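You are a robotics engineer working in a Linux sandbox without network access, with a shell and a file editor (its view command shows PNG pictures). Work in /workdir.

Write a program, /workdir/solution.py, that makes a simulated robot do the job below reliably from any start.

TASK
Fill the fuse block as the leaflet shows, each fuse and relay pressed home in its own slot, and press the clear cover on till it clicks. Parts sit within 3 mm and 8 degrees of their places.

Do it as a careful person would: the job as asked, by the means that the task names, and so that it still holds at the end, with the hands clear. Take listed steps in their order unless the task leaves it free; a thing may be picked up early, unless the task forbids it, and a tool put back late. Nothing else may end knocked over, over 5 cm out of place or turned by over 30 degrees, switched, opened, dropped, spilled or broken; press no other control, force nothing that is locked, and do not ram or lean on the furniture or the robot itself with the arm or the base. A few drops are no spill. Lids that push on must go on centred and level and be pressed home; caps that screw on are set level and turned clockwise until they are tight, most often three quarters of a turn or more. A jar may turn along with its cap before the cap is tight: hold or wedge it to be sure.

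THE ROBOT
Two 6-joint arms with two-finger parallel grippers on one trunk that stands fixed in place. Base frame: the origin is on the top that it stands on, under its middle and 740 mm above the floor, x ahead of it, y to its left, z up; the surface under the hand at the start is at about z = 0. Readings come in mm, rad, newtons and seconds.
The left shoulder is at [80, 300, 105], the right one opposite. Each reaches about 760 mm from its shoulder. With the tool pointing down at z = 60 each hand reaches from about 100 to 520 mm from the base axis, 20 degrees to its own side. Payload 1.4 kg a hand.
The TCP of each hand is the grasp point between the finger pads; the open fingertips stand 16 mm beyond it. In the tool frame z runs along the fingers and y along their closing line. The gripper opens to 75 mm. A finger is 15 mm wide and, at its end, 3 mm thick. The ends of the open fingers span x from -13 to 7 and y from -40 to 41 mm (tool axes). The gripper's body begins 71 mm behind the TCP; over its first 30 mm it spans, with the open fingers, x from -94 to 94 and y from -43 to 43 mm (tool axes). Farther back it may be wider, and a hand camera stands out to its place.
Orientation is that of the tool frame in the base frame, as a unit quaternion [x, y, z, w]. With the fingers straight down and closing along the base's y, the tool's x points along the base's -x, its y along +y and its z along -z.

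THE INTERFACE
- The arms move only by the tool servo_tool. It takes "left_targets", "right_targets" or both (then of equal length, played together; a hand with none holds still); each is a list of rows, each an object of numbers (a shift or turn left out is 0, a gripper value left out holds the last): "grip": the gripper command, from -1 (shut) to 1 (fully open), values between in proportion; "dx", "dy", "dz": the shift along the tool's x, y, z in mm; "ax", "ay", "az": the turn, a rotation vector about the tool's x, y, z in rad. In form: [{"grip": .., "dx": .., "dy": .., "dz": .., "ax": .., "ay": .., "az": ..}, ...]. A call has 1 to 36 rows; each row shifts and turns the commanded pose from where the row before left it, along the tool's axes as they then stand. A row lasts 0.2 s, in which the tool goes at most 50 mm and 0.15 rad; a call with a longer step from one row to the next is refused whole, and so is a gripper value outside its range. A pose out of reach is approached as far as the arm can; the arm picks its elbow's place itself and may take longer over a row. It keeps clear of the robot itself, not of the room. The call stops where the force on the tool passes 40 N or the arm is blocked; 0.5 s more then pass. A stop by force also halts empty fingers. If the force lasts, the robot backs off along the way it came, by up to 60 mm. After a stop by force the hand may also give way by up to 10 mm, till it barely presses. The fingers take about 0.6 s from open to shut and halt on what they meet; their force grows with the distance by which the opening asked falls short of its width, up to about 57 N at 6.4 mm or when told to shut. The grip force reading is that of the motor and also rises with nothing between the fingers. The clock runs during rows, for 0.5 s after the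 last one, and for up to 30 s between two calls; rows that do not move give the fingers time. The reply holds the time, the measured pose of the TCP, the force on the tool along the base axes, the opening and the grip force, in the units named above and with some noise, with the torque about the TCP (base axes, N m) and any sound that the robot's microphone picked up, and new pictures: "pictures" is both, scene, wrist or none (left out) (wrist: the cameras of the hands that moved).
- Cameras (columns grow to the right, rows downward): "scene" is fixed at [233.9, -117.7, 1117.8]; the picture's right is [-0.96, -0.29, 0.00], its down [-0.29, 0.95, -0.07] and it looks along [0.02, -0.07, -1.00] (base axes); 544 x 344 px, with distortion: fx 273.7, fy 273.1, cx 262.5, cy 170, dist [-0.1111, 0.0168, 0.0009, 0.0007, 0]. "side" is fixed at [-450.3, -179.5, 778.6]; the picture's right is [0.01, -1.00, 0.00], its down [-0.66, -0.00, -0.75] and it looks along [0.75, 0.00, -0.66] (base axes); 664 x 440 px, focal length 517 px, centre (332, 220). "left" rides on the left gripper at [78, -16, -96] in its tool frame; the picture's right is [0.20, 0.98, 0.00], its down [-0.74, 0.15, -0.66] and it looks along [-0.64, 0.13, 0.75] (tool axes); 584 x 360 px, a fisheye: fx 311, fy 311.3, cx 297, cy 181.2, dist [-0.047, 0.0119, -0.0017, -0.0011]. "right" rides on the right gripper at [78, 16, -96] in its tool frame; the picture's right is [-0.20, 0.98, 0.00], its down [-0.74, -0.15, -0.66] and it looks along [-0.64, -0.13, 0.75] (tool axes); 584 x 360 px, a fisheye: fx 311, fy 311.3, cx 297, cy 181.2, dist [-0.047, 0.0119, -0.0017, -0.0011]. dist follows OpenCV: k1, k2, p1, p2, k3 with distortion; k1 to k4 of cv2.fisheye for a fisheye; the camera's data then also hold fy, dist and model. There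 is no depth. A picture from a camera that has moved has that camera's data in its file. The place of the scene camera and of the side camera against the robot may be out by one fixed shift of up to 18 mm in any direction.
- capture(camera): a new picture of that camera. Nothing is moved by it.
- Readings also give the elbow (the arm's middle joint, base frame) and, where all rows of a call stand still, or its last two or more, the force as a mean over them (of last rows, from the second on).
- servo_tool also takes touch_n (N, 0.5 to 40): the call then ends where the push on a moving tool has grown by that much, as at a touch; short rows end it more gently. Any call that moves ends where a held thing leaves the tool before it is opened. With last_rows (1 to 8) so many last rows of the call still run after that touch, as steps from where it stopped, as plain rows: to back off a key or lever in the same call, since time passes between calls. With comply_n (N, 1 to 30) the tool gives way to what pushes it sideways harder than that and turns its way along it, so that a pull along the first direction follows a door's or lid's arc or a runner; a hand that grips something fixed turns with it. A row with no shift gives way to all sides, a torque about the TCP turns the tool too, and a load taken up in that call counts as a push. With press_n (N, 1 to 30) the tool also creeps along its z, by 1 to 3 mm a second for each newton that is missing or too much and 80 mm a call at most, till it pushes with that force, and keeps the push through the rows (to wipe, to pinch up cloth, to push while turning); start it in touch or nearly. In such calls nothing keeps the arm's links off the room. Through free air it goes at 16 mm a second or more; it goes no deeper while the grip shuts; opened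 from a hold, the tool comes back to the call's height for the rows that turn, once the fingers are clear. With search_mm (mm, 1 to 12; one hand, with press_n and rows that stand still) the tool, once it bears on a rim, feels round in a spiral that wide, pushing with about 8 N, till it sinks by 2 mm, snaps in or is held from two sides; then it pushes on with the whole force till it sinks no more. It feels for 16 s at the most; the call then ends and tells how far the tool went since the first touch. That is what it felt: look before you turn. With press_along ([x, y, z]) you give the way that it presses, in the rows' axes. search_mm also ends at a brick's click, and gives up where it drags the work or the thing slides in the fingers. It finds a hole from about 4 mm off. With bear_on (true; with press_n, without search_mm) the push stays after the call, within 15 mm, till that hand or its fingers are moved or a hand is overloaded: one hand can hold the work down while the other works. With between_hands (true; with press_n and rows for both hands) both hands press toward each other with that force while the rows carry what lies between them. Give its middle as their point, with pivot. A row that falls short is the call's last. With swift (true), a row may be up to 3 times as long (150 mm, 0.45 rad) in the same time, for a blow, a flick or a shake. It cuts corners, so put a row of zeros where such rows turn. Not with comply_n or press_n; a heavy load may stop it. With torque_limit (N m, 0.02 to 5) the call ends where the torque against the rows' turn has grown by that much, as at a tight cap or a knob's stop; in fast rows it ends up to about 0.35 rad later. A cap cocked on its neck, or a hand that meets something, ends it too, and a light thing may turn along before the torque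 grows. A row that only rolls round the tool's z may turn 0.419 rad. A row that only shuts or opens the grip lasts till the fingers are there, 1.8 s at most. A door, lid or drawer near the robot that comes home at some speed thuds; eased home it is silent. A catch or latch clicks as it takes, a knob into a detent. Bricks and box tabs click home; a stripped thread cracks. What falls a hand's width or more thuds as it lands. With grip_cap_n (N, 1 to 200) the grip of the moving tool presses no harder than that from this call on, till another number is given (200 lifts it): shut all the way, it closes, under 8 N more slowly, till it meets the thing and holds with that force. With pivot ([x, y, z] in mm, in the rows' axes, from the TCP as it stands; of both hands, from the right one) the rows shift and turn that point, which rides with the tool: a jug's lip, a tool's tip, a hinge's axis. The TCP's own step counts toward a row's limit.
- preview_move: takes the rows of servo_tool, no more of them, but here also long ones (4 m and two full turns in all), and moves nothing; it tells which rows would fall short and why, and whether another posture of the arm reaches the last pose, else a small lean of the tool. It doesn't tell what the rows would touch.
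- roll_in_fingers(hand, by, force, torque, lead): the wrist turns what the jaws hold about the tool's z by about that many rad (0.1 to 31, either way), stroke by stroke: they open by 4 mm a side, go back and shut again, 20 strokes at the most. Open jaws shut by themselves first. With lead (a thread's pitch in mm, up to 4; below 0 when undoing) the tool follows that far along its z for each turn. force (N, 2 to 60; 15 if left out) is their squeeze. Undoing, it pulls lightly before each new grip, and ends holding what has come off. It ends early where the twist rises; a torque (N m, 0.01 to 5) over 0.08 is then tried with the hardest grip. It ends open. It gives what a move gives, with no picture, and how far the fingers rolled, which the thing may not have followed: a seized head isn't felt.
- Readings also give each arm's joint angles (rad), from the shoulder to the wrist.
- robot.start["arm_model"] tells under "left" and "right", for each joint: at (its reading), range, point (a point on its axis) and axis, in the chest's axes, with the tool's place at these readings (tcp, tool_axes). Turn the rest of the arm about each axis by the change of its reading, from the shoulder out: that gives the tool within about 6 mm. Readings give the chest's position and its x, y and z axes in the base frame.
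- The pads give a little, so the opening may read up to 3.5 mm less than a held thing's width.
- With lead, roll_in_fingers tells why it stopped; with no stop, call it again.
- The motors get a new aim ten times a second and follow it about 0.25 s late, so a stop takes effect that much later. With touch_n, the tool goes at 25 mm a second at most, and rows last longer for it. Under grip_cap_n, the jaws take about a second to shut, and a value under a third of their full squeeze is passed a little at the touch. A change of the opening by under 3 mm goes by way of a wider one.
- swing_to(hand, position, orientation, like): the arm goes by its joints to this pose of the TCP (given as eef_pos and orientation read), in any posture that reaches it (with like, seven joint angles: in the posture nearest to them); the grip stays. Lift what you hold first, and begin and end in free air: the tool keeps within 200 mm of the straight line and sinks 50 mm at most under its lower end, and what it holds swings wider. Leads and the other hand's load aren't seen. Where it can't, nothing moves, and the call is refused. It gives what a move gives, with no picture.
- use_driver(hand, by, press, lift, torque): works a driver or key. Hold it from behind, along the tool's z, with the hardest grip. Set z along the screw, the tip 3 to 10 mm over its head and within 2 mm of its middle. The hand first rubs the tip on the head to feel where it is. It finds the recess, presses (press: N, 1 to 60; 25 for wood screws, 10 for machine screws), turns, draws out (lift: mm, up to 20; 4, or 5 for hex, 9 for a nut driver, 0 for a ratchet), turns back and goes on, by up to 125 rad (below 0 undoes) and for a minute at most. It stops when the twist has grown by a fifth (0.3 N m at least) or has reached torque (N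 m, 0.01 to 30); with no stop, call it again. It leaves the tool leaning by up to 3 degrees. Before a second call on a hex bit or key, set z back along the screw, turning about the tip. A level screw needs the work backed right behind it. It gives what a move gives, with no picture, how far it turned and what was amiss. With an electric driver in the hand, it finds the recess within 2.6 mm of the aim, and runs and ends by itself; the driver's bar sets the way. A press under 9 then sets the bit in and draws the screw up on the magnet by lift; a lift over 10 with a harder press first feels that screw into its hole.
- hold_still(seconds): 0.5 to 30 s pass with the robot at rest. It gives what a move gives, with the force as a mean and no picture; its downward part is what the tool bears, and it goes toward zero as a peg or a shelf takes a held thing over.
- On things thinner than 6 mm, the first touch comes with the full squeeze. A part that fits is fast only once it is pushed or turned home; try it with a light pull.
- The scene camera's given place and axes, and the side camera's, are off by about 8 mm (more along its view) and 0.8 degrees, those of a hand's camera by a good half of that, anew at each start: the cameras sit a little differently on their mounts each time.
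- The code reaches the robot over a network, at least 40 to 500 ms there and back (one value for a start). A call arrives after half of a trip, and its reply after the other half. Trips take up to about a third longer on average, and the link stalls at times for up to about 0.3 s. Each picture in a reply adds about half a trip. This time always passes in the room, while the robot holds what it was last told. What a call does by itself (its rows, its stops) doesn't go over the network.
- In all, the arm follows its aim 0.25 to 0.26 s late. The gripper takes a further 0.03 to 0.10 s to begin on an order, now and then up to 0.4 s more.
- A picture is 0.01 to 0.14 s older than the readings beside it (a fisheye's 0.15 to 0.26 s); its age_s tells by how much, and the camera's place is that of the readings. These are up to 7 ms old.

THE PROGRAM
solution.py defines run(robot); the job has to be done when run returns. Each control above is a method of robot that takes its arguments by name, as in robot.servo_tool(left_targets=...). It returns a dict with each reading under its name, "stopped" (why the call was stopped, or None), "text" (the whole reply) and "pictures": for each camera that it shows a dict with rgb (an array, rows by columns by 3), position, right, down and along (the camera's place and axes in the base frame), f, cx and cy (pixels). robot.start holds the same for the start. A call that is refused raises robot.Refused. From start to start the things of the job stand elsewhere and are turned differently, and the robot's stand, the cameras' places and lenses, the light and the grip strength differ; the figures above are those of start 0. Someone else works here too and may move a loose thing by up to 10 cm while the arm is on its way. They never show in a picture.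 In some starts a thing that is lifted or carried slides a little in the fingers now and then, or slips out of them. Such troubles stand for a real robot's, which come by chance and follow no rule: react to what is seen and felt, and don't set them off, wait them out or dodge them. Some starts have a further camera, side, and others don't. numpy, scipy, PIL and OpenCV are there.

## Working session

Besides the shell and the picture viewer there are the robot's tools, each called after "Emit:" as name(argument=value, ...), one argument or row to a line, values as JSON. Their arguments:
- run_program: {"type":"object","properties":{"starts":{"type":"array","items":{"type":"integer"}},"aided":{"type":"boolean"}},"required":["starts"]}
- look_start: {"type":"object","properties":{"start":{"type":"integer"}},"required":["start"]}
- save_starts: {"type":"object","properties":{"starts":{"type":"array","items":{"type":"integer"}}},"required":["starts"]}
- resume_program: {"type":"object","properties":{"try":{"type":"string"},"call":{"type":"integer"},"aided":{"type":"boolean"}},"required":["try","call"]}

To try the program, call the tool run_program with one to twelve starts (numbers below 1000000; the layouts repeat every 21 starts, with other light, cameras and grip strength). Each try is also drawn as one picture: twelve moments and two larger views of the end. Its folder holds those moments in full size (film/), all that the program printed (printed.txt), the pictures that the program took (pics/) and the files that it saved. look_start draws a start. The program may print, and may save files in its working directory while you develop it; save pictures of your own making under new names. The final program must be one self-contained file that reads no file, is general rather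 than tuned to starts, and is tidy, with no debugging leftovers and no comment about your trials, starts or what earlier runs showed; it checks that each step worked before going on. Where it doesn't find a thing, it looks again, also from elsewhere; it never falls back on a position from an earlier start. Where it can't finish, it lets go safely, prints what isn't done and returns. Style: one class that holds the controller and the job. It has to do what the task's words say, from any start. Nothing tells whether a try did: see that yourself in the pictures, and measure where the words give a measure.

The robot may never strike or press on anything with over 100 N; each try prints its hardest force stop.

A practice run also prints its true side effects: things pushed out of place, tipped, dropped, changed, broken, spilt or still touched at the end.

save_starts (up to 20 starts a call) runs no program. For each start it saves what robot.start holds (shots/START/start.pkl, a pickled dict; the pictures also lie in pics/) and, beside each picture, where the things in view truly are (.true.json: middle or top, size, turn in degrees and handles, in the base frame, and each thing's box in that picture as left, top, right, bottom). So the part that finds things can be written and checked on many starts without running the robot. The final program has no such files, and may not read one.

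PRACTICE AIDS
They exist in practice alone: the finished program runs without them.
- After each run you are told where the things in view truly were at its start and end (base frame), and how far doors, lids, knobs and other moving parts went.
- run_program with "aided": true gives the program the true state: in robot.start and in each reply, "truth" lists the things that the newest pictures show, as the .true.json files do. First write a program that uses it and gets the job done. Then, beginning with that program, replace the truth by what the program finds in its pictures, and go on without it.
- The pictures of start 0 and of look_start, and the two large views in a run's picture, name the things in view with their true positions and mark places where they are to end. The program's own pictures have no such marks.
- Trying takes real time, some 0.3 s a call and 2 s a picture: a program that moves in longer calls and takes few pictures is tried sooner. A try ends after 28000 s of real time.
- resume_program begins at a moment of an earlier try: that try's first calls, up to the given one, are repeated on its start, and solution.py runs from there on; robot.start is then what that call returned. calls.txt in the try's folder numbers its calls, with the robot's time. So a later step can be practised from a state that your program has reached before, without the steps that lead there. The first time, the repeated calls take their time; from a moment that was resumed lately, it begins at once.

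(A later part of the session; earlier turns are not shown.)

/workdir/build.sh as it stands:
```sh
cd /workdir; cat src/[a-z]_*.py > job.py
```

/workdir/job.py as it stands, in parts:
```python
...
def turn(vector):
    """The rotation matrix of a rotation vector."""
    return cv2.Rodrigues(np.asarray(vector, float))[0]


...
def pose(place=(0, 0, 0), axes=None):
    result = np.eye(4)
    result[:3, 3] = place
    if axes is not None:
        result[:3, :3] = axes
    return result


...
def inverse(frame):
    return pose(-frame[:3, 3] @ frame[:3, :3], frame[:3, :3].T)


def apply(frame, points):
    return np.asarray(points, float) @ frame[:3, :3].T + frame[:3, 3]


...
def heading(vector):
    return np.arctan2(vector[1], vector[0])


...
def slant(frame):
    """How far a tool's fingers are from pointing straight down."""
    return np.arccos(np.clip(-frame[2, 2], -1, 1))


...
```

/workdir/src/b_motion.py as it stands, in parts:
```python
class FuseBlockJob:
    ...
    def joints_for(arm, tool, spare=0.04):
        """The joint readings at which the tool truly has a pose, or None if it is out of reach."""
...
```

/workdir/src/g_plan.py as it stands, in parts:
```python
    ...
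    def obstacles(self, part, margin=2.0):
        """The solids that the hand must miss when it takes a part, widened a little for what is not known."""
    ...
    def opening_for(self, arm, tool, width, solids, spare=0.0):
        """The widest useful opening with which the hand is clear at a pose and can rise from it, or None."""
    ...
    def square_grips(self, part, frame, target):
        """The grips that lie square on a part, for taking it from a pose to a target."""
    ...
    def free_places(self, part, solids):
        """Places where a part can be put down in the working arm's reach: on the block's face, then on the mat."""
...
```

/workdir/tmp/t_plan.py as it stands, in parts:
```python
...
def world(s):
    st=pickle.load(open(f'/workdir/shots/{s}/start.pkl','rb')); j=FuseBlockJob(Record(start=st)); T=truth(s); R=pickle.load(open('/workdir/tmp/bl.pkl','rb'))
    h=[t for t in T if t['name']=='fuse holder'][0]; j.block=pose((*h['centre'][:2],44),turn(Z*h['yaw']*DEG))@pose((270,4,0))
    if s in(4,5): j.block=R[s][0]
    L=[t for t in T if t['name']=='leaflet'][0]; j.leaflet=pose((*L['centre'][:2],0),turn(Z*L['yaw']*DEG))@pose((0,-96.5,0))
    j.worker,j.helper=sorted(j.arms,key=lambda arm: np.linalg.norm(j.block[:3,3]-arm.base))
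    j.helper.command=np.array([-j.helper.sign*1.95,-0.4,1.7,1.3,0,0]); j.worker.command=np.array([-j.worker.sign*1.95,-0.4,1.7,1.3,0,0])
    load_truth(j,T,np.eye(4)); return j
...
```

```bash
cd /workdir; cat src/g_plan.py src/h_hand.py src/y_job.py
```

```text
    # ---- Planning how to hold a part and where to take it ----

    def fixtures(self):
        """The frames and boxes of the block and the holders: what a part may lie on."""
        boxes = [box((*PLATE_SIZE, PLATE_Z), -FACE_Z * Z), box((*BODY_SIZE, LEDGE_Z), -FACE_Z * Z),
                 box((*FACE_SIZE, FACE_Z), -FACE_Z * Z), box((130, 30, 18), (0, 66, -31))]
        boxes += [box((14, 14, 17), (x, y, -FACE_Z)) for x in (-117, 117) for y in (-60, 60)]
        return [(self.block, each) for each in boxes] + [(each.frame, each.shape.boxes[0]) for each in self.holders]

    def obstacles(self, part, margin=2.0):
        """The solids that the hand must miss when it takes a part, widened a little for what is not known."""
        solids = [solid(pose(), (-2000, -2000, -100), (2000, 2000, 0))] + self.backdrop()
        solids += [solid(frame, low - margin * (X + Y), high + margin * (X + Y)) for frame, (low, high) in self.fixtures()]
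        for other in self.parts + [self.cover] * bool(self.cover):
            low, high = other.shape.corners.min(0), other.shape.corners.max(0)
            if other is part:
                solids += [solid(part.frame, *part.shape.boxes[1])] * (part is self.cover)
            elif other is self.cover:
                solids += [solid(other.frame, low - 2 - 2 * margin, high + 2 + 2 * margin) for low, high in other.shape.boxes]
            elif other.sure:
                solids.append(solid(other.frame, low - margin, high + margin))
            else:
                reach = np.linalg.norm(other.shape.size) / 2 + 3
                middle = apply(other.frame, other.shape.middle)
                solids.append(solid(pose(middle), (-reach, -reach, -middle[2]), (reach, reach, np.ptp(other.shape.corners[:, 2]) - middle[2])))
        return solids

    @staticmethod
    def resting(shape, axes, place):
        """The pose of a part that rests with the given axes, its body's middle above a place."""
        return pose(place - axes @ shape.middle * (1, 1, 0) - (shape.corners @ axes[2]).min() * Z, axes)

    @staticmethod
    def ways_to_hold(frame):
        """Tool axes in a part's frame, with the jaws on two opposite faces and the fingers coming from above."""
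        for axis, sign in product(range(3), (1, -1)):
            closing, first = sign * np.eye(3)[axis], np.roll(np.eye(3)[axis], 1)
            for angle in np.arange(0, 360, 5) * DEG if abs(frame[2, axis]) < 0.6 else ():
                along = np.cos(angle) * first + np.sin(angle) * np.roll(first, 1)
                if frame[2, :3] @ along < -0.55:
                    yield np.stack([np.cross(closing, along), closing, along], 1)

    @staticmethod
    def grip(part, axes, frames):
        """The tool's pose in a part's frame: deep on the body, but above what the part rests on in each frame."""
        shape = part.shape
        place = shape.middle - axes @ (TIP - (5 + shape.size[2] / 9) * Z)
        tips = FINGER_END @ axes.T
        for frame in frames:
            up = frame[2, :3]
            floor = (shape.corners[:8] @ up).min() + (1.5 + shape.size[2] / 12) * (up[2] > 0.9)
            place = place + up * max(0.0, floor - ((tips + place) @ up).min())
        return pose(place, axes)

    def opening_for(self, arm, tool, width, solids, spare=0.0):
        """The widest useful opening with which the hand is clear at a pose and can rise from it, or None."""
        joints = self.joints_for(arm, tool, 0.04 + spare / 40)
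        if joints is None or self.joints_for(arm, shifted(tool, 45 * Z)) is None:
            return None
        near = [each for each in solids if np.linalg.norm(np.maximum(np.abs(apply(each[0], tool[:3, 3])) - each[1], 0)) < 330]
        for play in (14, 10, 7, 5):
            hand = self.hand_points(arm, min(width + play + spare, FULL_OPENING))
            gaps = self.gaps(arm, joints, near, hand)
            needed = np.full(len(gaps), 4.0 + spare)
            needed[:len(hand)] = np.linalg.norm((hand - TIP) * (1, 0, 1), axis=1) * (0.035 + spare / 100) - 0.8
            if (gaps > needed).all():
                return min(width + play, FULL_OPENING)
            if (gaps - needed).min() < -5 - play / 2:
                break
        return None

    def strain(self, arm, tool, spare):
        """How awkward a pose of the tool is for an arm; endless if it is out of reach."""
        joints = self.joints_for(arm, tool, 0.04 + spare / 40)
        return np.inf if joints is None else 4 * slant(tool) ** 2 + 0.03 * joints[5] ** 4 + 0.3 * max(0, 1 - joints[2])

    def square_grips(self, part, frame, target):
        """The grips that lie square on a part, for taking it from a pose to a target."""
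        for axes in self.ways_to_hold(frame):
            axis = int(np.abs(axes[:, 1]).argmax())
            if part.shape.size[axis] < FULL_OPENING - 8 and slant(target.frame[:3, :3] @ axes) < 57 * DEG:
                if not target.home or axis != 2:
                    grip = self.grip(part, axes, (frame, target.frame))
                    yield Record(axes=axes, grip=grip, pick=grip, width=part.shape.size[axis], span=part.shape.size[axis],
                                 cost={"cover": (1, 0, 9), "relay": (0, 0, 3)}.get(part.kind, (0, 1, 3))[axis])

    def askew_grips(self, part, frame, target):
        """Grips for tight places, off a part's middle and askew, so that the part only squares up as the jaws shut."""
        squares, size = list(self.square_grips(part, frame, target)), part.shape.size
        for index in self.random.integers(len(squares), size=4000) if squares else ():
            square, off = squares[index], self.random.uniform(-1, 1, 4) * self.random.uniform(0.3, 1)
            grip = square.grip @ pose((0.5 * off[0] * np.abs(square.axes[:, 0]) @ size, 0, -size.min() * off[1] ** 2))
            pick = turned(grip, turn(0.4 * (off[2] * X + off[3] * Z)), TIP)
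            pads = apply(pick, TIP - 2.5 * Z + np.outer((-0.5, 0.5), square.width * Y)) - part.shape.middle
            if (np.abs(pads) * (1 - np.abs(square.axes[:, 1])) < size / 2).all():
                yield Record(axes=square.axes, grip=grip, pick=pick, width=square.width, span=np.abs(pick[:3, 1]) @ size,
                             cost=square.cost + 5 * off @ off)

    def feasible(self, arm, frame, grips, solids, spare=0.0, most=30):
        """The easiest of the grips with which a hand can take a part from a pose."""
        grips, chosen = [Record(**vars(grip)) for grip in grips], []
        for grip in grips:
            grip.arm, grip.source, grip.cost = arm, frame, grip.cost + self.strain(arm, frame @ grip.pick, spare)
        for grip in sorted(grips, key=lambda grip: grip.cost):
            if len(chosen) < most and grip.cost < np.inf:
                grip.opening = self.opening_for(arm, frame @ grip.pick, grip.span, solids, spare)
                chosen += [grip] * bool(grip.opening)
        return chosen

    def find_move(self, grips, targets, solids, spare=0.0):
        """The easiest move that takes a part with one of the grips to one of the targets, or None."""
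        options = [(grip.cost + self.strain(grip.arm, target.frame @ grip.grip, spare), grip, target)
                   for grip in grips for target in targets]
        for cost, grip, target in sorted(options, key=lambda option: option[0])[:60]:
            release = cost < np.inf and self.opening_for(grip.arm, target.frame @ grip.grip, grip.width, solids, spare)
            if release:
                return Record(**dict(vars(grip), cost=cost, target=target, release=release))
        return None

    def free_places(self, part, solids):
        """Places where a part can be put down in the working arm's reach: on the block's face, then on the mat."""
        reach = np.linalg.norm(np.ptp(part.shape.corners, axis=0)) / 2 + 12
        face = apply(self.block, [(x, 33, 0) for x in (0, -30, 30, -55, 55)] if part.kind in ("small", "maxi") else np.zeros((0, 3)))
        mat = apply(self.block, grid((900, 600), 1 / 30).reshape(-1, 3)) * (1, 1, 0)
        local, out = apply(inverse(self.block), mat)[:, :2], np.linalg.norm((mat - self.worker.base)[:, :2], axis=1)
        mat = mat[(local > BENCH_LOW + 90).all(1) & (out > 190) & (out < 400) & (mat[:, 0] > 90) & (np.hypot(mat[:, 0], mat[:, 1]) > 140)]
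        room = np.minimum(distance_to_solids(mat + 5 * Z, solids[1:]), 110)
        mat = mat[np.argsort(-room)][:(room > reach).sum()]
        chosen = list(face[distance_to_solids(face + (reach + 1) * Z, solids) > reach - 1])
        for place in mat:
            if all(np.linalg.norm(place - other) > 50 for other in chosen) and len(chosen) < 16:
                chosen.append(place)
        return chosen

    def move_onward(self, part, frame, slot, places, solids, spare=0.0):
        """The working arm's move that brings a part from a pose into its slot, or else turns it the right way up."""
        if frame[2, 2] > 0.6 or frame[2, 2] > -0.6 and part.kind != "relay":
            groups = [[Record(frame=self.block @ slot @ pose(axes=turn(Z * flip)), home=True)
                       for flip in ((0,) if part.kind == "relay" else (0, np.pi))]]
        else:
            groups = [[Record(frame=self.resting(part.shape, turn(Z * yaw) @ axes, place), home=False)
                       for place in places if place[2] < 1
                       for yaw in heading(place - self.worker.base) + np.arange(8) * np.pi / 4]
                      for axes in (CUBE_TURNS[2:4] if frame[2, 2] < -0.6 else FLIPS[:1])]
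        for targets in filter(None, groups):
            grips = self.feasible(self.worker, frame, self.square_grips(part, frame, targets[0]), solids, spare)
            move = self.find_move(grips, targets, solids, spare)
            if move:
                return move
        return None

    def move_aside(self, part, slot, places, solids):
        """A move that lays a part flat in a free place, if possible in one from which it can go onward; or None."""
        up = part.frame[:3, np.abs(part.frame[2, :3]).argmax()]
        up = up * np.sign(up[2])
        level = turn(unit(np.cross(up, Z)) * np.arccos(np.clip(up[2], -1, 1))) @ part.frame[:3, :3]
        for (ways, margin), arm in product(((self.square_grips, 2), (self.askew_grips, 1.5), (self.askew_grips, 0.5)),
                                           (self.worker, self.helper)):
            grips = self.feasible(arm, part.frame, ways(part, part.frame, Record(frame=pose(axes=level), home=False)),
                                  self.obstacles(part, margin), most=15)
            fallback = None
            for place in places if grips else ():
                moves = []
                for yaw in np.arange(0, 360, 15) * DEG:
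                    stage = Record(frame=self.resting(part.shape, turn(Z * yaw) @ level, place), home=False)
                    first = self.find_move(grips, [stage], solids)
                    onward = first and slot is not None and self.move_onward(part, stage.frame, slot, places, solids, 4)
                    if onward:
                        moves.append((first.cost + onward.cost, yaw, first))
                    elif first and (fallback is None or first.cost < fallback.cost):
                        fallback = first
                if moves:
                    return min(moves)[2]
            if fallback:
                return fallback
        return None

    def plan(self, part, slot):
        """The next move for a part: onward if that can be done, or else aside; None if no hand can take it."""
        solids = self.obstacles(part)
        places = self.free_places(part, solids)
        move = slot is not None and self.move_onward(part, part.frame, slot, places, solids)
        return move or self.move_aside(part, slot, places, solids)
    # ---- Taking a part and putting it down ----

    @staticmethod
    def lowest(frame, points):
        return apply(frame, points)[:, 2].min()

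    def hover(self, part, move):
        """The tool's pose above a part, from which the hand's camera sees it between the fingers."""
        tool = part.frame @ move.grip
        top = apply(part.frame, part.shape.corners)[:, 2].max()
        return shifted(tool, np.clip(top + 20 - self.lowest(tool, FINGER_END), 35, 45) * Z)

    def fit_held(self, part, view, doubt, ground=None):
        """Corrects how a part sits in the fingers from a view; ground is the block's pose if the part rests on it."""
        shape, hold, tool = part.shape, part.hold, self.tool(view.arm, view.joints)

        def prior(frame):
            now = inverse(tool) @ frame
            slide = apply(now, shape.middle) - apply(hold, shape.middle)
            gap = self.lowest(inverse(ground) @ frame, part.foot) if ground is not None else 0
            return np.r_[slide / (doubt, 0.5, doubt), turn_vector(now[:3, :3] @ hold[:3, :3].T) / (0.012, 0.025, 0.012),
                         gap / 0.2]

        frame, _, _ = self.fit_shape([view], shape, tool @ hold, part.colour, prior,
                                     (5, 3, 0, 0, 0) if part.colour in HUES else (0,) * 5)
        part.hold = inverse(tool) @ frame

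    def take(self, part, move):
        """Lowers the open hand around a part, onto its support if the part is thin, and lifts it."""
        arm, shape, tool = move.arm, part.shape, part.frame @ move.grip
        heights = apply(part.frame, shape.corners)[:, 2]
        touches = self.lowest(tool, FINGER_END) < heights.min() + 1.5
        rise = heights.max() + 5 - self.lowest(tool, FINGER_END)
        self.settle(arm, shifted(tool, rise * Z), 1.0 if part.kind == "small" else 1.5)
        self.move_by(arm, -(rise + 3 * touches) * Z, still=1)
        tool = self.tool(arm)
        if touches:
            tool = shifted(tool, (heights.min() - self.lowest(tool, FINGER_END)) * Z)
        self.close_on(arm, move.width)
        found = inverse(tool) @ part.frame
        axes = turn(np.cross(found[:3, :3] @ move.axes[:, 1], Y)) @ found[:3, :3]
        part.hold = pose(apply(found, shape.middle) * (1, 0, 1) - axes @ shape.middle, axes)
        part.width, part.carried, part.views = move.width, True, []
        arm.load = apply(part.hold, shape.corners)
        self.check_hold(arm, part)
        if move.target.home and heights.min() > FACE_Z - 3:
            part.foot = shape.corners[heights < heights.min() + 1].mean(0, keepdims=True)
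            view = self.look(arm)
            self.fit_held(part, view, 2, self.seen_block(view, self.block))
        self.move_by(arm, 45 * Z, 10)
        self.check_hold(arm, part)

    def check_hold(self, arm, part):
        if not -4 < self.width(arm) - part.width < 1.5:
            raise Setback("it is not between the fingers")

    def let_go(self, part, move):
        """Opens the hand and takes it up from a part."""
        arm = move.arm
        self.set_opening(arm, move.release)
        part.carried, arm.load = False, np.zeros((0, 3))
        self.move_by(arm, 45 * Z, 10)

    def put_down(self, part, move):
        arm, frame = move.arm, move.target.frame
        tool = frame @ inverse(part.hold)
        self.travel(arm, self.posture(arm, shifted(tool, 40 * Z)))
        self.check_hold(arm, part)
        self.glide(arm, shifted(tool, 6 * Z), lag=True)
        self.move_by(arm, -9 * Z, 2.5, still=1)
        self.check_hold(arm, part)
        middle = apply(self.tool(arm) @ part.hold, part.shape.middle)
        part.frame = shifted(frame, (middle - apply(frame, part.shape.middle)) * (1, 1, 0))
        self.let_go(part, move)

    # ---- Pressing a part home ----

    def push(self, arm, start, point, forces):
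        """Leans on a point with a series of forces, by aiming the soft joints beyond a posture.

        Gives False, and does nothing, if that is more than the joints can give in this posture.
        """
        local = apply(inverse(self.tool(arm)), point)
        lever = slopes(lambda joints: apply(self.tool(arm, joints), local), arm.joints)
        strains, path = np.array(forces) @ lever / STIFFNESS, []
        if np.abs(strains).max() > 13 * DEG or np.linalg.norm(strains @ lever.T, axis=1).max() > 108:
            return False
        for strain in strains:
            path += self.in_steps(arm, (path or [arm.command])[-1], start + strain, 12)
        self.send(arm, path, still=2)
        return True

    def press(self, arm, start, point, forces):
        """Presses down harder and harder until a catch is heard, and eases off again."""
        self.heard.clear()
        for force in forces:
            if CATCHES & set(self.heard) or not self.push(arm, start, point, [-force * Z]):
                break
            self.trace('press', force, self.heard, self.reply['stopped'], np.array(self.reply[arm.name + '_ft_force']))
        self.push(arm, start, point, [-3 * Z])
        return bool(CATCHES & set(self.heard))

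    def insert(self, part, move):
        """Stands a part lightly on its slot and presses it in; if it does not sink, tries just beside."""
        arm, slot, block = move.arm, inverse(self.block) @ move.target.frame, self.block
        length, drift = BLADE_LENGTHS[part.kind], np.zeros(3)
        part.foot = part.shape.corners[:, 2].min() * Z[None]

        def tool(shift):
            return block @ shifted(slot, shift + length * Z) @ inverse(part.hold)

        def offset():
            return apply(inverse(block) @ self.tool(arm) @ part.hold, part.foot[0]) - apply(slot, part.foot[0] + length * Z)

        self.travel(arm, self.posture(arm, tool(30 * Z)), still=1)
        self.check_hold(arm, part)
        view = self.look(arm)
        block = self.seen_block(view, block)
        self.fit_held(part, view, 0.5)
        pecks = [np.r_[peck, 0] for peck in PECKS]
        for _ in range(len(pecks) + 3):
            self.settle(arm, tool(pecks[0] - drift + 3 * Z), 1.0, 2)
            self.move_by(arm, -6.5 * Z, 1.5, still=1)
            self.check_hold(arm, part)
            view = self.look(arm)
            block = self.seen_block(view, block)
            if slant(self.tool(arm)) < 25 * DEG and part.kind in ("small", "maxi"):
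                self.fit_held(part, view, 2, block)
            level, off = offset()[2], (offset() - pecks[0]) * (1, 1, 0)
            drift += 0.7 * off
            self.note(part, np.r_[pecks[0][:2], off[:2], level, getattr(view, 'patches', 0)])
            if np.abs(off).max() < 2.5:
                point = apply(self.tool(arm) @ part.hold, part.foot[0])
                start = self.posture(arm, shifted(self.tool(arm, arm.command), -block[:3, :3] @ off))
                self.push(arm, start, point, [1.5 * side * way - 2 * Z for way in block[:3, 1::-1].T for side in (1, -1)] + [-2 * Z])
                part.home = self.press(arm, start, point, PRESSES[:1])
                if not part.home:
                    view = self.look(arm)
                    block = self.seen_block(view, block)
                    self.note(part, np.r_[offset(), getattr(view, 'patches', 0)])
                if part.home or offset()[2] < min(level - 1.5, -2) or offset()[2] < -4:
                    part.home = part.home or self.press(arm, start, point, PRESSES[1:])
                    part.frame = shifted(move.target.frame, (not part.home) * length / 2 * Z)
                    return self.let_go(part, move)
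                pecks.pop(0)
            self.move_by(arm, (length + 5) * Z)
            if not pecks:
                break
        raise Setback("it does not go into its slot")

    def press_from_above(self, part, home):
        """Presses a part that stands in its slot home with the fingertips."""
        arm, top = self.worker, apply(part.frame, part.shape.size[2] * Z)
        yaws = heading(self.block[:, 0]) + np.arange(4) * np.pi / 2
        tools = [pose(top, downward(yaw, pitch)) @ pose(-TIP) for pitch in np.arange(0, 40, 10) * DEG for yaw in yaws]
        tools = [tool for tool in tools if all(self.joints_for(arm, shifted(tool, up * Z), 0.1) is not None for up in (-10, 40))]
        if not tools:
            raise Setback("it is out of reach")
        tool = min(tools, key=lambda tool: 4 * slant(tool) + abs(self.posture(arm, tool)[5]))
        self.set_opening(arm, 0)
        self.travel(arm, self.posture(arm, shifted(tool, 30 * Z)))
        self.settle(arm, shifted(tool, 5 * Z), 1.5, 2)
        self.move_by(arm, -9 * Z, 2.5)
        part.home = self.press(arm, arm.command, top, PRESSES)
        if part.home:
            part.frame = home
        self.move_by(arm, 40 * Z, 10)

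    # ---- The job ----

    def draw_in(self, arm):
        """Shuts a hand and draws it straight in toward its shoulder, out of any nook that it starts in."""
        self.set_opening(arm, 0)
        outward = (self.tool(arm, arm.command)[:3, 3] - arm.base) * (1, 1, 0)
        self.move_by(arm, -unit(outward) * np.clip(np.linalg.norm(outward) - 210, 0, 120), 20)

    def park(self, arm):
        """Folds an arm and turns it away from the block."""
        goal = np.array([-arm.sign * 1.95, -0.4, 1.7, 1.3, 0, 0])
        if np.abs(arm.command - goal).max() > 0.1:
            self.travel(arm, goal)

    def get_bearings(self):
        """Finds the block and the leaflet, and calibrates the arm that is nearer to the block."""
        view = self.make_view(self.reply["pictures"]["scene"])
        _, self.block = self.search_block(view, np.array([300.0, 0]), 480, np.arange(0, 360, 5) * DEG)
        self.balance(view, self.block)
        self.leaflet = self.find_leaflet([view], self.block @ pose((0, 270, -FACE_Z)),
                                         [((500, 340), 8, range(-24, 25, 2)), ((24, 24), 4, range(-2, 3))])
        behind = inverse(self.block) @ self.leaflet
        self.worker, self.helper = sorted(self.arms, key=lambda arm: np.linalg.norm(self.block[:3, 3] - arm.base))
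        self.draw_in(self.helper)
        self.park(self.helper)
        self.calibrate(self.worker, 10)
        self.leaflet = self.block @ behind
        self.learn_labels(self.worker.sightings)
        for view in self.worker.sightings:
            view.pose = self.camera(self.worker, view.joints)
            self.mask_gripper(view)
```

```bash
cd /workdir; cat devutil.py exp.py e2.py; cat solution.py; cat tmp/t_plan2.py; cat last.sh
```

```text
import sys,pickle,copy,time; sys.path[:0]=['/workdir','/workdir/tmp']
from job import *
import job
np.set_printoptions(precision=2,suppress=True,linewidth=200)
def slim(v):
    d={k:x for k,x in vars(v).items() if k not in('grey','colours','off_mat','arm','free','rgb','paints','maps')}
    d['rgb']=v.rgb.astype(np.uint8); d['free']=v.free.astype(np.uint8); d['arm']=v.arm.name if v.arm else None
    return d
def fat(d):
    v=Record(**d); v.rgb=v.rgb.astype(np.float32); v.free=v.free.astype(np.float32); v.grey=cv2.cvtColor(v.rgb,cv2.COLOR_RGB2GRAY); v.paints={}; v.maps={}; return v
def all_truth(start):
    from cam import truth
    f=[t for t in start['truth'] if t['name']=='leaflet'][0]
    for s in range(21):
        T=truth(s)
        if sum(any(t['name']==u['name'] and t['centre']==u['centre'] for u in T) for t in start['truth'])>=len(start['truth'])-1: return s,T

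def offline(L):
    j=FuseBlockJob.__new__(FuseBlockJob); j.arms=L['arms']; j.block=L['block']; j.leaflet=L.get('leaflet'); j.holders=[]; j.parts=[]; j.cover=None
    j.busy=None
    for a in j.arms: a.parked=np.array([-a.sign*1.95,-0.4,1.7,1.3,0,0])
    j.face,j.face_patches=j.draw_face(); j.random=np.random.default_rng(0)
    return j
def wake(j,d):
    v=fat(d); v.arm=next((a for a in j.arms if a.name==d['arm']),None); j.balance(v,j.block); return v
def overlay(j,v,shape,frame,h=40,s=4,centre=None,flip=True):
    c=project(v,apply(frame,shape.middle) if centre is None else centre).round().astype(int)
    im=cv2.copyMakeBorder(v.rgb.astype(np.uint8)[:,:,::-1],400,400,400,400,0)
    c=np.clip(c,-200,700); im=im[c[1]+400-h:c[1]+400+h,c[0]+400-h:c[0]+400+h]
    im=cv2.resize(im,None,fx=s,fy=s,interpolation=cv2.INTER_CUBIC)
    ch,px,out=j.outline(v,shape,frame)
    for k,p in zip(ch,px): cv2.circle(im,tuple((((p-c+h+0.5)*s-0.5)*16).astype(int)),14,(0,255,255) if shape.on_body[k] else (255,0,255),-1,cv2.LINE_AA,4)
    return im[::-1,::-1].copy() if flip else im

class Spy:
    """counts calls, logs replies"""
    def __init__(s,robot,n=0): s.robot=robot; s.start=robot.start; s.n=n; s.Refused=robot.Refused; s.log=[]
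    def __getattr__(s,k):
        def f(**kw):
            r=getattr(s.robot,k)(**kw); s.n+=1; return r
        return f
def dump(j,name):
    r=j.robot; j.robot=None; rep=j.reply; j.reply={k:v for k,v in rep.items() if k!='pictures'}
    for a in j.arms:
        for v in a.sightings: v.paints={}; v.maps={}
    pickle.dump((vars(j),r.n),open(name,'wb')); j.robot=r; j.reply=rep
def restore(robot,name,cls=None):
    d,n=pickle.load(open(name,'rb')); cls=cls or FuseBlockJob; j=cls.__new__(cls); vars(j).update(d); j.robot=Spy(robot,n); return j
def load_truth(j,T,M):
    j.parts=[]; j.holders=[]
    for t in T:
        n=t['name']; R=turn(Z*t['yaw']*DEG)@turn(X*t['tilt']*DEG)
        if n in('fuse holder','relay holder'):
            j.holders.append(Record(frame=M@pose((*t['centre'][:2],0),R),shape=make_shape([box(HOLDERS[n[0]=='r'])]))); continue
        if n=='leaflet' or 'holder' in n or not ('fuse' in n or 'relay' in n): continue
        colour,kind=n.split()[:2]; kind={'cube':'relay','fuse':'cover'}.get(kind,kind); S=SHAPES[kind]; cm=(S.corners.min(0)+S.corners.max(0))/2
        f=pose(np.array(t['centre'])-R@cm,R); low=apply(f,S.corners)[:,2].min(); f[2,3]-=low-min((0,10,18),key=lambda z:abs(z-low)) if min(abs(low-z) for z in (0,10,18))<1.5 else 0
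        p=Record(kind=kind,colour='black' if kind=='cover' else colour,shape=S,frame=M@f,sure=True,flat=True,home=False,carried=False,views=[])
        if kind=='cover': j.cover=p
        else: j.parts.append(p)
import sys; sys.path.insert(0,'/workdir')
from devutil import *
from mont import mont
class Exp(FuseBlockJob):
    def begin(j,robot):
        j.out=open('out.txt','w'); j.ims=[]; j.labs=[]; j.robot.log=[]
        j.reply=dict(j.reply); 
    def p(j,*a): print(*[round(x,2) if isinstance(x,float) else x for x in a],file=j.out,flush=True)
    def pic(j,v,shape,frame,lab,h=60,s=2.6):
        j.ims.append(overlay(j,v,shape,frame,h,s)); j.labs.append(lab); mont(j.ims,4,1,'m.png',j.labs)
    def raw(j,v,centre,lab,h=60,s=2.6):
        j.pic(v,SHAPES['small'],pose((0,0,-900)),lab,h,s) if centre is None else None
    def guess(j,k):
        t=j.T[k]; hold=[u for u in j.T if u['name']=='fuse holder'][0]
        TB=pose((*hold['centre'][:2],44),turn(Z*hold['yaw']*DEG))@pose((270,0,0))
        colour,kind=t['name'].split()[:2]; kind={'cube':'relay'}.get(kind,kind); shape=SHAPES[kind]
        R=turn(Z*t['yaw']*DEG)@turn(X*t['tilt']*DEG); cm=np.array((0,0,(shape.size[2]-BLADE_LENGTHS[kind])/2))
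        return Record(kind=kind,colour=colour,shape=shape,frame=j.block@inverse(TB)@pose(np.array(t['centre'])-R@cm,R))
    def see(j,a):
        v=j.look(a); j.balance(v,j.block); return v
    def snap(j,part,v,R=12,flips=True):
        f=part.frame; best=None
        for F in ([f,pose(apply(f,part.shape.middle))@pose(axes=turn(Z*np.pi))@pose(-apply(f,part.shape.middle))@f] if flips else [f]):
            g=max([shifted(F,(dx,dy,0)) for dx in np.arange(-R,R+1,2) for dy in np.arange(-R,R+1,2)],key=lambda g:j.overlap(v,part.shape,g,part.colour))
            g,_,_=j.fit_shape([v],part.shape,g,part.colour,lambda h,f=g: np.r_[(h[2,:3]-f[2,:3])/0.01,(h[2,3]-f[2,3])/0.2])
            sc=np.dot(j.agreement([v],part.shape,g),(1,.5))
            if best is None or sc>best[0]: best=(sc,g)
        part.frame=best[1]; return best[0]
    def state(j,a,lab=''):
        r=j.reply; j.p(lab,'t',round(r['t'],1),'tip',apply(inverse(j.block)@j.tool(a),TIP),'cmd',apply(inverse(j.block)@j.tool(a,a.command),TIP),'F',np.array(r[a.name+'_ft_force']),'w',r[a.name+'_width'],r[a.name+'_gripper_force'],r['stopped'],[l for l in r['text'].split('\n') if not l.startswith(('left_','right_','t:','chest','right joints','left joints'))])
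    def mark(j,name='state.pkl'):
        a=j.worker; j.send(a,[],still=1); keep={k:vars(j).pop(k) for k in ('out','ims','labs')}; dump(j,name); vars(j).update(keep); j.p('MARK',name,j.robot.n); j.send(a,[],still=1)
def fresh(robot):
    j=Exp(Spy(robot)); j.begin(robot); s,T=all_truth(robot.start); j.T=T
    c=[t for t in T if 'cover' in t['name']][0]; j.cover=pose([*c['centre'][:2],0],turn(Z*c['yaw']*DEG))
    j.get_bearings(); return j
def again(robot,name):
    j=restore(robot,name,Exp); j.begin(robot); return j
from exp import *
def setup(robot,name,first=False):
    j=restore(robot,name,E2); j.begin(robot)
    for a in j.arms: a.adrift=getattr(a,'adrift',True)
    if first:
        j.heard=[]; j.learn_labels(j.worker.sightings); h=[u for u in j.T if u['name']=='fuse holder'][0]
        TB=pose((*h['centre'][:2],44),turn(Z*h['yaw']*DEG))@pose((270,4,0)); load_truth(j,j.T,j.block@inverse(TB))
    return j
class E2(Exp):
    def trace(j,*a): j.p('     ',*a)
    def note(j,part,what):
        a=j.worker; j.p('   note',round(j.reply['t']),what,'F',np.array(j.reply.get(a.name+'_mean force',j.reply[a.name+'_ft_force'])),'z %.1f'%((j.tool(a)@part.hold)[2,3]-44),j.heard,j.reply['stopped'],[t for t in tr(j,part) if abs(t[0][0])<100 and abs(t[0][1])<70])
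    def fit_held(j,part,view,doubt,ground=None):
        h0=part.hold; super().fit_held(part,view,doubt,ground); S=part.shape; f=j.tool(view.arm,view.joints)@part.hold
        j.p('   held',ground is not None,getattr(view,'patches',0),'moved',apply(part.hold,S.middle)-apply(h0,S.middle),turn_vector(part.hold[:3,:3]@h0[:3,:3].T)/DEG,np.array(j.agreement([view],S,f)),'w',j.width(view.arm))
        j.pic(view,S,f,'held',*({'cover':(180,0.867)}.get(part.kind,(78,2))))
    def do(j,part,slot):
        for k in range(4):
            m=j.plan(part,slot); a=m.arm
            j.p(part.kind,'t',round(j.reply['t']),'axis',np.abs(m.axes[:,1]).argmax(),'slant',round(slant(part.frame@m.grip)/DEG),round(slant(m.target.frame@m.grip)/DEG),m.opening,m.release,m.target.home,j.posture(a,part.frame@m.grip)/DEG,j.posture(a,m.target.frame@m.grip)/DEG)
            j.set_opening(a,m.opening); j.travel(a,j.posture(a,j.hover(part,m)),still=1); v=j.look(a); f0=part.frame
            if part.kind in('small','maxi'): j.snap(part,v,8,flips=k==0 and abs(part.frame[2,2])<.5 and False)
            else: part.frame,_,_=j.fit_shape([v],part.shape,f0,part.colour,lambda h: np.r_[(h[2,:3]-f0[2,:3])/0.01,(h[2,3]-f0[2,3])/0.5],(8,5,3,0,0,0))
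            j.p('  seen',difference(f0,part.frame)*(1,1,1,57,57,57)); j.pic(v,part.shape,part.frame,'hover',*({'cover':(180,0.867)}.get(part.kind,(78,2))))
            j.take(part,m); j.p('  taken',j.width(a),apply(part.hold,part.shape.middle))
            if m.target.home:
                j.insert(part,m)
                if not part.home: j.press_from_above(part,m.target.frame)
                j.p('  HOME',part.home,round(j.reply['t'])); return
            j.put_down(part,m)
def slot(k): return pose((*PLAN[k][2:],0))
def tr(j,part):
    t=[t for t in j.reply.get('truth',[]) if t['name'].startswith(part.colour) and part.kind.replace('relay','cube') in t['name'] or part.kind=='cover' and 'cover' in t['name']]
    TB=pose((374.5,-219.2,44),turn(-Z*45*DEG))
    return [(apply(inverse(TB),u['centre']).round(1).tolist(),u['yaw'],u['tilt']) for u in t]
def seen(j,part,S,lab,pic=False):
    a=j.worker; v=j.look(a); b=j.seen_block(v,j.block); f=inverse(b@S)@j.tool(a)@part.hold
    j.p(lab,getattr(v,'patches',0),'tips',apply(f,part.shape.corners[:,2].min()*Z),turn_vector(f)/DEG,'F',np.array(j.reply[a.name+'_ft_force']),j.heard,tr(j,part))
    if pic: j.pic(v,part.shape,j.tool(a)@part.hold,lab,78,2)
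    return b
import sys; sys.path.insert(0,'/workdir')
from e2 import *
import traceback
def run(robot):
    t0=time.time(); j=E2(Spy(robot)); j.begin(robot); s,T=all_truth(robot.start); j.p('layout',s,time.strftime('%H:%M:%S'))
    j.get_bearings(); a=j.worker; j.p('calibrated',round(j.reply['t']),round(time.time()-t0),round(time.process_time()))
    views=list(a.sightings)
    try: j.survey(views)
    except Exception: j.p(traceback.format_exc())
    arms=[copy.copy(x) for x in j.arms]
    for x in arms: x.sightings=[]
    pickle.dump(dict(layout=s,arms=arms,block=j.block,leaflet=j.leaflet,worker=a.name,views=[slim(v) for v in views],close=[],face=j.face,patches=j.face_patches,scene=robot.start['pictures']['scene'],parts=j.parts,cover=j.cover,holders=j.holders),open('log.pkl','wb'))
    j.p('done',len(views),round(j.reply['t']),j.robot.n,round(time.time()-t0),round(time.process_time()),time.strftime('%H:%M:%S'))
from t_plan import *
W=pickle.load(open('/workdir/tmp/worlds.pkl','rb'))
def seen_world(s):
    if s not in W: return world(s)
    L=W[s]; j=offline(L); j.holders,j.cover,j.parts=L['holders'],L['cover'],L['parts']
    j.worker=next(a for a in j.arms if a.name==L['worker']); j.helper=next(a for a in j.arms if a.name!=L['worker']); return j
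if __name__=='__main__':
  for s in map(int,sys.argv[1:]):
    j=seen_world(s); o=[]; t0=time.time()
    for kind,colour,x,y in PLAN+(('cover','black',0,0),):
        c=[p for p in j.parts+[j.cover] if p and p.kind==kind and p.colour==colour and not p.home]
        if not c: o.append('--'); continue
        p=c[0]; slot=pose((x,y,36*(kind=='cover'))); txt=kind[0]+colour[0]+':'
        for k in range(5):
            t1=time.time(); m=j.plan(p,slot)
            if m is None: txt+='FAIL'; break
            txt+='%s%s%s%d/%d%s'%('H' if m.arm is j.helper else '','~' if m.pick is not m.grip else '','xyz'[np.abs(m.axes[:,1]).argmax()],round(slant(p.frame@m.pick)/DEG),round(slant(m.target.frame@m.grip)/DEG),'' if m.target.home else ('F,' if m.target.frame[2,3]>40 else 'T,'))
            if m.pick is not m.grip: txt+='[c%.1f o%.0f]'%(m.cost,m.opening-m.span)
            if time.time()-t1>5: txt+='(%ds)'%(time.time()-t1)
            p.frame=m.target.frame
            if m.target.home: break
        p.home=True; p.frame=j.block@slot; o.append(txt)
    print(s,' '.join(o),round(time.time()-t0),flush=True)
cd /workdir; d=$(ls -d runs/* | tail -1); echo $d; cat $d/out.txt; tail -n 12 $d/printed.txt; cp $d/m.png tmp/m.png 2>/dev/null; date
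```

```bash
cd /workdir; sh build.sh; cd tmp; cat t_plan.py; cat t_tip.py; nproc; (timeout 550 python3 t_plan2.py 0 2 4 5 9 11 12 14 15 17 19 > p1.txt 2>&1 &) ; timeout 550 python3 t_plan2.py 1 3 6 7 8 10 13 16 18 20 > p2.txt 2>&1; sleep 5; cat p1.txt p2.txt
```

```text
import sys; sys.path[:0]=['/workdir']
from devutil import *
from cam import truth
def world(s):
    st=pickle.load(open(f'/workdir/shots/{s}/start.pkl','rb')); j=FuseBlockJob(Record(start=st)); T=truth(s); R=pickle.load(open('/workdir/tmp/bl.pkl','rb'))
    h=[t for t in T if t['name']=='fuse holder'][0]; j.block=pose((*h['centre'][:2],44),turn(Z*h['yaw']*DEG))@pose((270,4,0))
    if s in(4,5): j.block=R[s][0]
    L=[t for t in T if t['name']=='leaflet'][0]; j.leaflet=pose((*L['centre'][:2],0),turn(Z*L['yaw']*DEG))@pose((0,-96.5,0))
    j.worker,j.helper=sorted(j.arms,key=lambda arm: np.linalg.norm(j.block[:3,3]-arm.base))
    j.helper.command=np.array([-j.helper.sign*1.95,-0.4,1.7,1.3,0,0]); j.worker.command=np.array([-j.worker.sign*1.95,-0.4,1.7,1.3,0,0])
    load_truth(j,T,np.eye(4)); return j
if __name__=='__main__':
  for s in map(int,sys.argv[1:]):
    j=world(s); o=[]; t0=time.time()
    for kind,colour,x,y in PLAN+(('cover','black',0,0),):
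        c=[p for p in j.parts+[j.cover] if p and p.kind==kind and p.colour==colour and not p.home]
        if not c: o.append('--'); continue
        p=c[0]; slot=pose((x,y,36*(kind=='cover'))); txt=kind[0]+colour[0]+':'
        for k in range(5):
            t1=time.time()
            try: m=j.plan(p,slot)
            except Setback: txt+='FAIL'; break
            txt+='%s%s%d/%d%s'%('H' if m.arm is j.helper else '','xyz'[np.abs(m.axes[:,1]).argmax()],round(slant(p.frame@m.grip)/DEG),round(slant(m.target.frame@m.grip)/DEG),'' if m.target.home else ('F,' if m.target.frame[2,3]>40 else 'T,'))
            if time.time()-t1>5: txt+='(%ds)'%(time.time()-t1)
            p.frame=m.target.frame
            if m.target.home: break
        p.home=True; p.frame=j.block@slot; o.append(txt)
    print(s,' '.join(o),round(time.time()-t0),flush=True)
from t_plan2 import *
j=seen_world(19); p=[p for p in j.parts if p.kind=='relay' and p.frame[2,2]<.5][0]; j.parts=[p]
solids=j.obstacles(p); places=j.free_places(p,solids); a=j.worker
print([ (int(np.linalg.norm((q-a.base)[:2])),int(distance_to_solids(q[None]+5*Z,solids[1:])[0])) for q in places])
for spare in (0,2,4):
  for place in places[:3]:
    o=[]
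    for yaw in np.arange(0,360,15):
        f=j.resting(p.shape,turn(Z*(yaw*DEG+heading(place-a.base)))@turn(X*np.pi/2),place)
        g=j.feasible(a,f,j.square_grips(p,f,Record(frame=np.eye(4),home=False)),solids,spare)
        m=j.move_onward(p,f,pose(),places,solids,spare)
        o.append('%d%s'%(len(g),'*%d'%round(slant(f@m.grip)/DEG) if m else ''))
    print(spare,' '.join(o))
2
0 sr:x0/0 sb:x0/0 sy:y40/40 sb:y0/0 sr:y0/0 mg:x12/10 mo:z30/30T,x35/55 mg:x0/0F,x40/50 rw:x0/0 rg:x0/0 rg:y25/25T,x0/0 cb:y15/15 5
2 sr:z17/15F,x40/50 sb:x0/0 sy:x0/0F,(8s)x45/45T,x0/0F,x40/50 sb:x0/0 sr:x0/0 mg:x10/10F,x40/50 mo:x35/35F,x45/45 mg:x5/5F,x40/50 -- rg:y0/0 rg:x0/0 cb:y10/10 13
1 sr:x10/10 sb:y5/5 sy:x30/30 sb:x0/0 sr:x0/0 mg:x0/0F,x40/50 mo:z20/20F,x40/50 mg:x5/5F,x35/55 rw:y0/0 rg:y0/0 rg:y0/0 cb:y0/0 3
3 sr:x0/0 sb:x5/5F,x40/50 sy:x35/35F,x45/45 sb:x0/0 sr:x0/0 mg:x10/10F,x35/55 mo:x10/10F,x40/50 mg:x35/55 rw:y20/20 rg:y5/5 rg:y0/0 cb:y50/50 3
6 sr:x0/0 sb:x0/0 sy:x0/0 sb:x0/0 sr:x0/0 mg:x0/0F,x35/55 mo:x35/55 mg:x10/10F,x35/55 rw:x0/0 rg:y0/0 rg:y20/20 cb:y50/50 2
7 sr:x5/5 sb:x10/10 sy:y0/0 sb:x10/10 sr:x0/0 mg:x0/0F,x40/50 mo:x0/0F,x40/50 mg:x0/0F,x35/55 rw:y5/5 rg:y0/0 rg:x0/0 cb:y50/50 2
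8 sr:z0/0F,x40/50 sb:x20/20 sy:x0/0 sb:x20/20 sr:y0/0 mg:x10/10F,x40/50 mo:x0/0F,x40/50 mg:x5/5F,x35/55 rw:x5/5 rg:y20/20 rg:x0/0 cb:x50/50 2
10 sr:x0/0 sb:y10/10 sy:x0/0 sb:x0/0 sr:x0/0 mg:x0/0F,x40/50 mo:x0/0F,x45/45 mg:z10/10F,x40/50 rw:y0/0 rg:x25/25 rg:x0/0 cb:y45/45 3
13 sr:x5/5 sb:x15/15 sy:x0/0 sb:x0/0 sr:x0/0 mg:x35/55 mo:x10/10F,x45/45 mg:x15/15F,x45/45 rw:x20/20 rg:x0/0 rg:x0/0 cb:FAIL 4
16 sr:x15/15 sb:x25/25 sy:x0/0 sb:x0/0 sr:y0/0 mg:x40/40F,x45/45 mo:z40/40F,x40/50 mg:Hz30/25F,x40/50 rw:y0/0 rg:y0/0 rg:x0/0 cb:y20/20 3
18 sr:x0/0 sb:x0/0 sy:x5/5 sb:x0/0 sr:x0/0 mg:x0/0F,x40/50 mo:x0/0F,x40/50 mg:x6/5F,x40/50 rw:y10/10 rg:y0/0 rg:y0/0 cb:y30/30 2
20 sr:x0/0 sb:x5/5 sy:x0/0 sb:x0/0 sr:x10/10F,x40/50 mg:x10/10F,x40/50 mo:x0/0F,x40/50 mg:z0/0F,x40/50 rw:x10/10 rg:y0/0 rg:x15/15 cb:y50/50 3
```

```bash
cd /workdir/tmp; sleep 100; cat p1.txt; ps aux | grep t_plan2 | head -3
```

```text
0 sr:x0/0 sb:x0/0 sy:y40/40 sb:y0/0 sr:y0/0 mg:x12/10 mo:z30/30T,x35/55 mg:x0/0F,x40/50 rw:x0/0 rg:x0/0 rg:y25/25T,x0/0 cb:y15/15 5
2 sr:z17/15F,x40/50 sb:x0/0 sy:x0/0F,(8s)x45/45T,x0/0F,x40/50 sb:x0/0 sr:x0/0 mg:x10/10F,x40/50 mo:x35/35F,x45/45 mg:x5/5F,x40/50 -- rg:y0/0 rg:x0/0 cb:y10/10 13
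agent     6357  0.0  0.0   7696  3264 ?        S    19:38   0:00 timeout 550 python3 t_plan2.py 0 2 4 5 9 11 12 14 15 17 19
agent     6388  0.0  0.0   4320  2616 ?        S    19:40   0:00 grep t_plan2
```

```bash
cd /workdir/tmp; pkill -f t_plan2; cat > t_cov.py <<'E'
from t_plan2 import *
for s in range(21):
    j=world(s); c=j.cover
    print(s,j.worker.name,'block',j.block[:2,3],round(heading(j.block[:,0])/DEG),'cover',c.frame[:3,3],round(heading(c.frame[:,0])/DEG),'in block',apply(inverse(j.block),c.frame[:3,3])[:2],round(heading((inverse(j.block)@c.frame)[:,0])/DEG),'dist',[int(np.linalg.norm((c.frame[:3,3]-a.base)[:2])) for a in (j.worker,j.helper)],[int(np.linalg.norm((j.block[:3,3]-a.base)[:2])) for a in (j.worker,j.helper)])
E
python3 t_cov.py
```

```text
0 right block [ 303.75 -149.09] -45 cover [ 539. -246.   48.] -25 in block [234.87  97.82] 20 dist [482, 726] [286, 510]
1 right block [ 259. -170.] -90 cover [ 436. -454.   48.] -104 in block [284. 177.] -14 dist [406, 842] [237, 510]
2 right block [ 309. -220.] -90 cover [ 418. -576.   48.] 100 in block [356. 109.] -170 dist [452, 946] [261, 576]
3 right block [ 373.75 -220.09] -45 cover [ 691. -374.   48.] -27 in block [333.16 115.5 ] 18 dist [635, 923] [323, 607]
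4 right block [ 365.83 -221.35] -45 cover [ 609. -307.   48.] 138 in block [232.51 111.38] -177 dist [549, 818] [315, 604]
5 right block [ 313.49 -209.78] -90 cover [ 486. -483.   48.] 112 in block [273.22 172.51] -158 dist [463, 891] [269, 569]
6 right block [ 373.75 -220.09] -45 cover [ 666. -379.   48.] 137 in block [319.02  94.29] -178 dist [611, 910] [323, 607]
7 right block [ 338.75 -184.09] -45 cover [ 680. -349.   48.] -156 in block [357.91 124.69] -111 dist [621, 897] [301, 558]
8 right block [ 373.75 -220.09] -45 cover [ 680. -370.   48.] -72 in block [322.56 110.55] -27 dist [623, 912] [323, 607]
9 right block [ 373.75 -220.09] -45 cover [ 650. -348.   48.] -44 in block [285.79 104.89] 1 dist [591, 876] [323, 607]
10 right block [ 373.75 -220.09] -45 cover [ 645. -380.   48.] 131 in block [304.88  78.73] 176 dist [590, 897] [323, 607]
11 right block [ 338.75 -184.09] -45 cover [ 600. -302.   48.] -43 in block [268.11 101.36] 2 dist [540, 808] [301, 558]
12 right block [ 309. -220.] -90 cover [ 501. -524.   48.] -171 in block [304. 192.] -81 dist [494, 934] [261, 576]
13 right block [ 373.75 -220.09] -45 cover [ 709. -348.   48.] -142 in block [327.51 146.61] -97 dist [650, 917] [323, 607]
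14 left block [309. 280.] -90 cover [537. -16.  48.] -65 in block [296. 228.] 25 dist [572, 555] [249, 631]
15 right block [ 373.75 -220.09] -45 cover [ 735. -361.   48.] -179 in block [355.08 155.81] -134 dist [677, 944] [323, 607]
16 right block [ 309. -120.] -90 cover [ 538. -466.   48.] -173 in block [346. 229.] -83 dist [506, 902] [307, 488]
17 right block [ 373.75 -220.09] -45 cover [ 681. -370.   48.] -60 in block [323.26 111.26] -15 dist [624, 913] [323, 607]
18 right block [ 309. -220.] -90 cover [ 517. -567.   48.] 10 in block [347. 208.] 100 dist [529, 980] [261, 576]
19 right block [ 259. -170.] -90 cover [ 387. -479.   48.] -12 in block [309. 128.] 78 dist [372, 844] [237, 510]
20 right block [ 373.75 -220.09] -45 cover [ 655. -331.   48.] -50 in block [277.3  120.45] -5 dist [595, 867] [323, 607]
```

```bash
cd /workdir/tmp; cat > t_cov2.py <<'E'
from t_plan2 import *
for s in (13,15,7,8):
    j=world(s); p=j.cover; j.parts=[]; a=j.worker
    solids=j.obstacles(p); T=Record(frame=j.block@pose((0,0,36)),home=True)
    G=list(j.square_grips(p,p.frame,T))
    print(s,len(G),'places',[(int(np.linalg.norm((q-a.base)[:2]))) for q in j.free_places(p,solids)])
    for g in G:
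        q=j.joints_for(a,p.frame@g.pick,0.0)
        if q is not None:
            t=[j.joints_for(a,T.frame@pose(axes=turn(Z*f))@g.grip,0.0) for f in (0,np.pi)]
            print('  ','xyz'[np.abs(g.axes[:,1]).argmax()],round(slant(p.frame@g.pick)/DEG),(q/DEG).round(),j.opening_for(a,p.frame@g.pick,g.span,solids),[None if x is None else ((x/DEG).round(),j.opening_for(a,T.frame@pose(axes=turn(Z*f))@g.grip,g.width,solids)) for x,f in zip(t,(0,np.pi))])
E
python3 t_cov2.py
```

```text
13 92 places []
15 92 places []
   y 55 [-6. 59. 43. 21. -6. -4.] 28.0 [None, (array([ 35.,   0., 118.,  47.,  54.,  73.]), np.float64(28.0))]
7 92 places []
   y 45 [ -9.  58.  38.  43. -23. -25.] None [None, (array([ 40.,   1., 113.,  61.,  45.,  83.]), np.float64(28.0))]
   y 50 [-10.  51.  53.  29. -25. -23.] 28.0 [None, (array([ 43.,   2., 114.,  61.,  50.,  87.]), np.float64(28.0))]
   y 55 [-11.  47.  64.  18. -28. -22.] 28.0 [None, (array([ 46.,   3., 115.,  62.,  55.,  91.]), np.float64(28.0))]
8 92 places []
   x 45 [-10.  56.  41.  40. -20. -21.] None [(array([  3., -14., 129.,  27., -28., -32.]), np.float64(74.0)), None]
   x 50 [-11.  50.  56.  27. -22. -20.] 74.0 [(array([  1., -16., 134.,  21., -32., -32.]), np.float64(74.0)), None]
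   x 55 [-12.  46.  66.  15. -24. -18.] 74.0 [(array([ -1., -18., 139.,  14., -36., -31.]), np.float64(74.0)), None]
```

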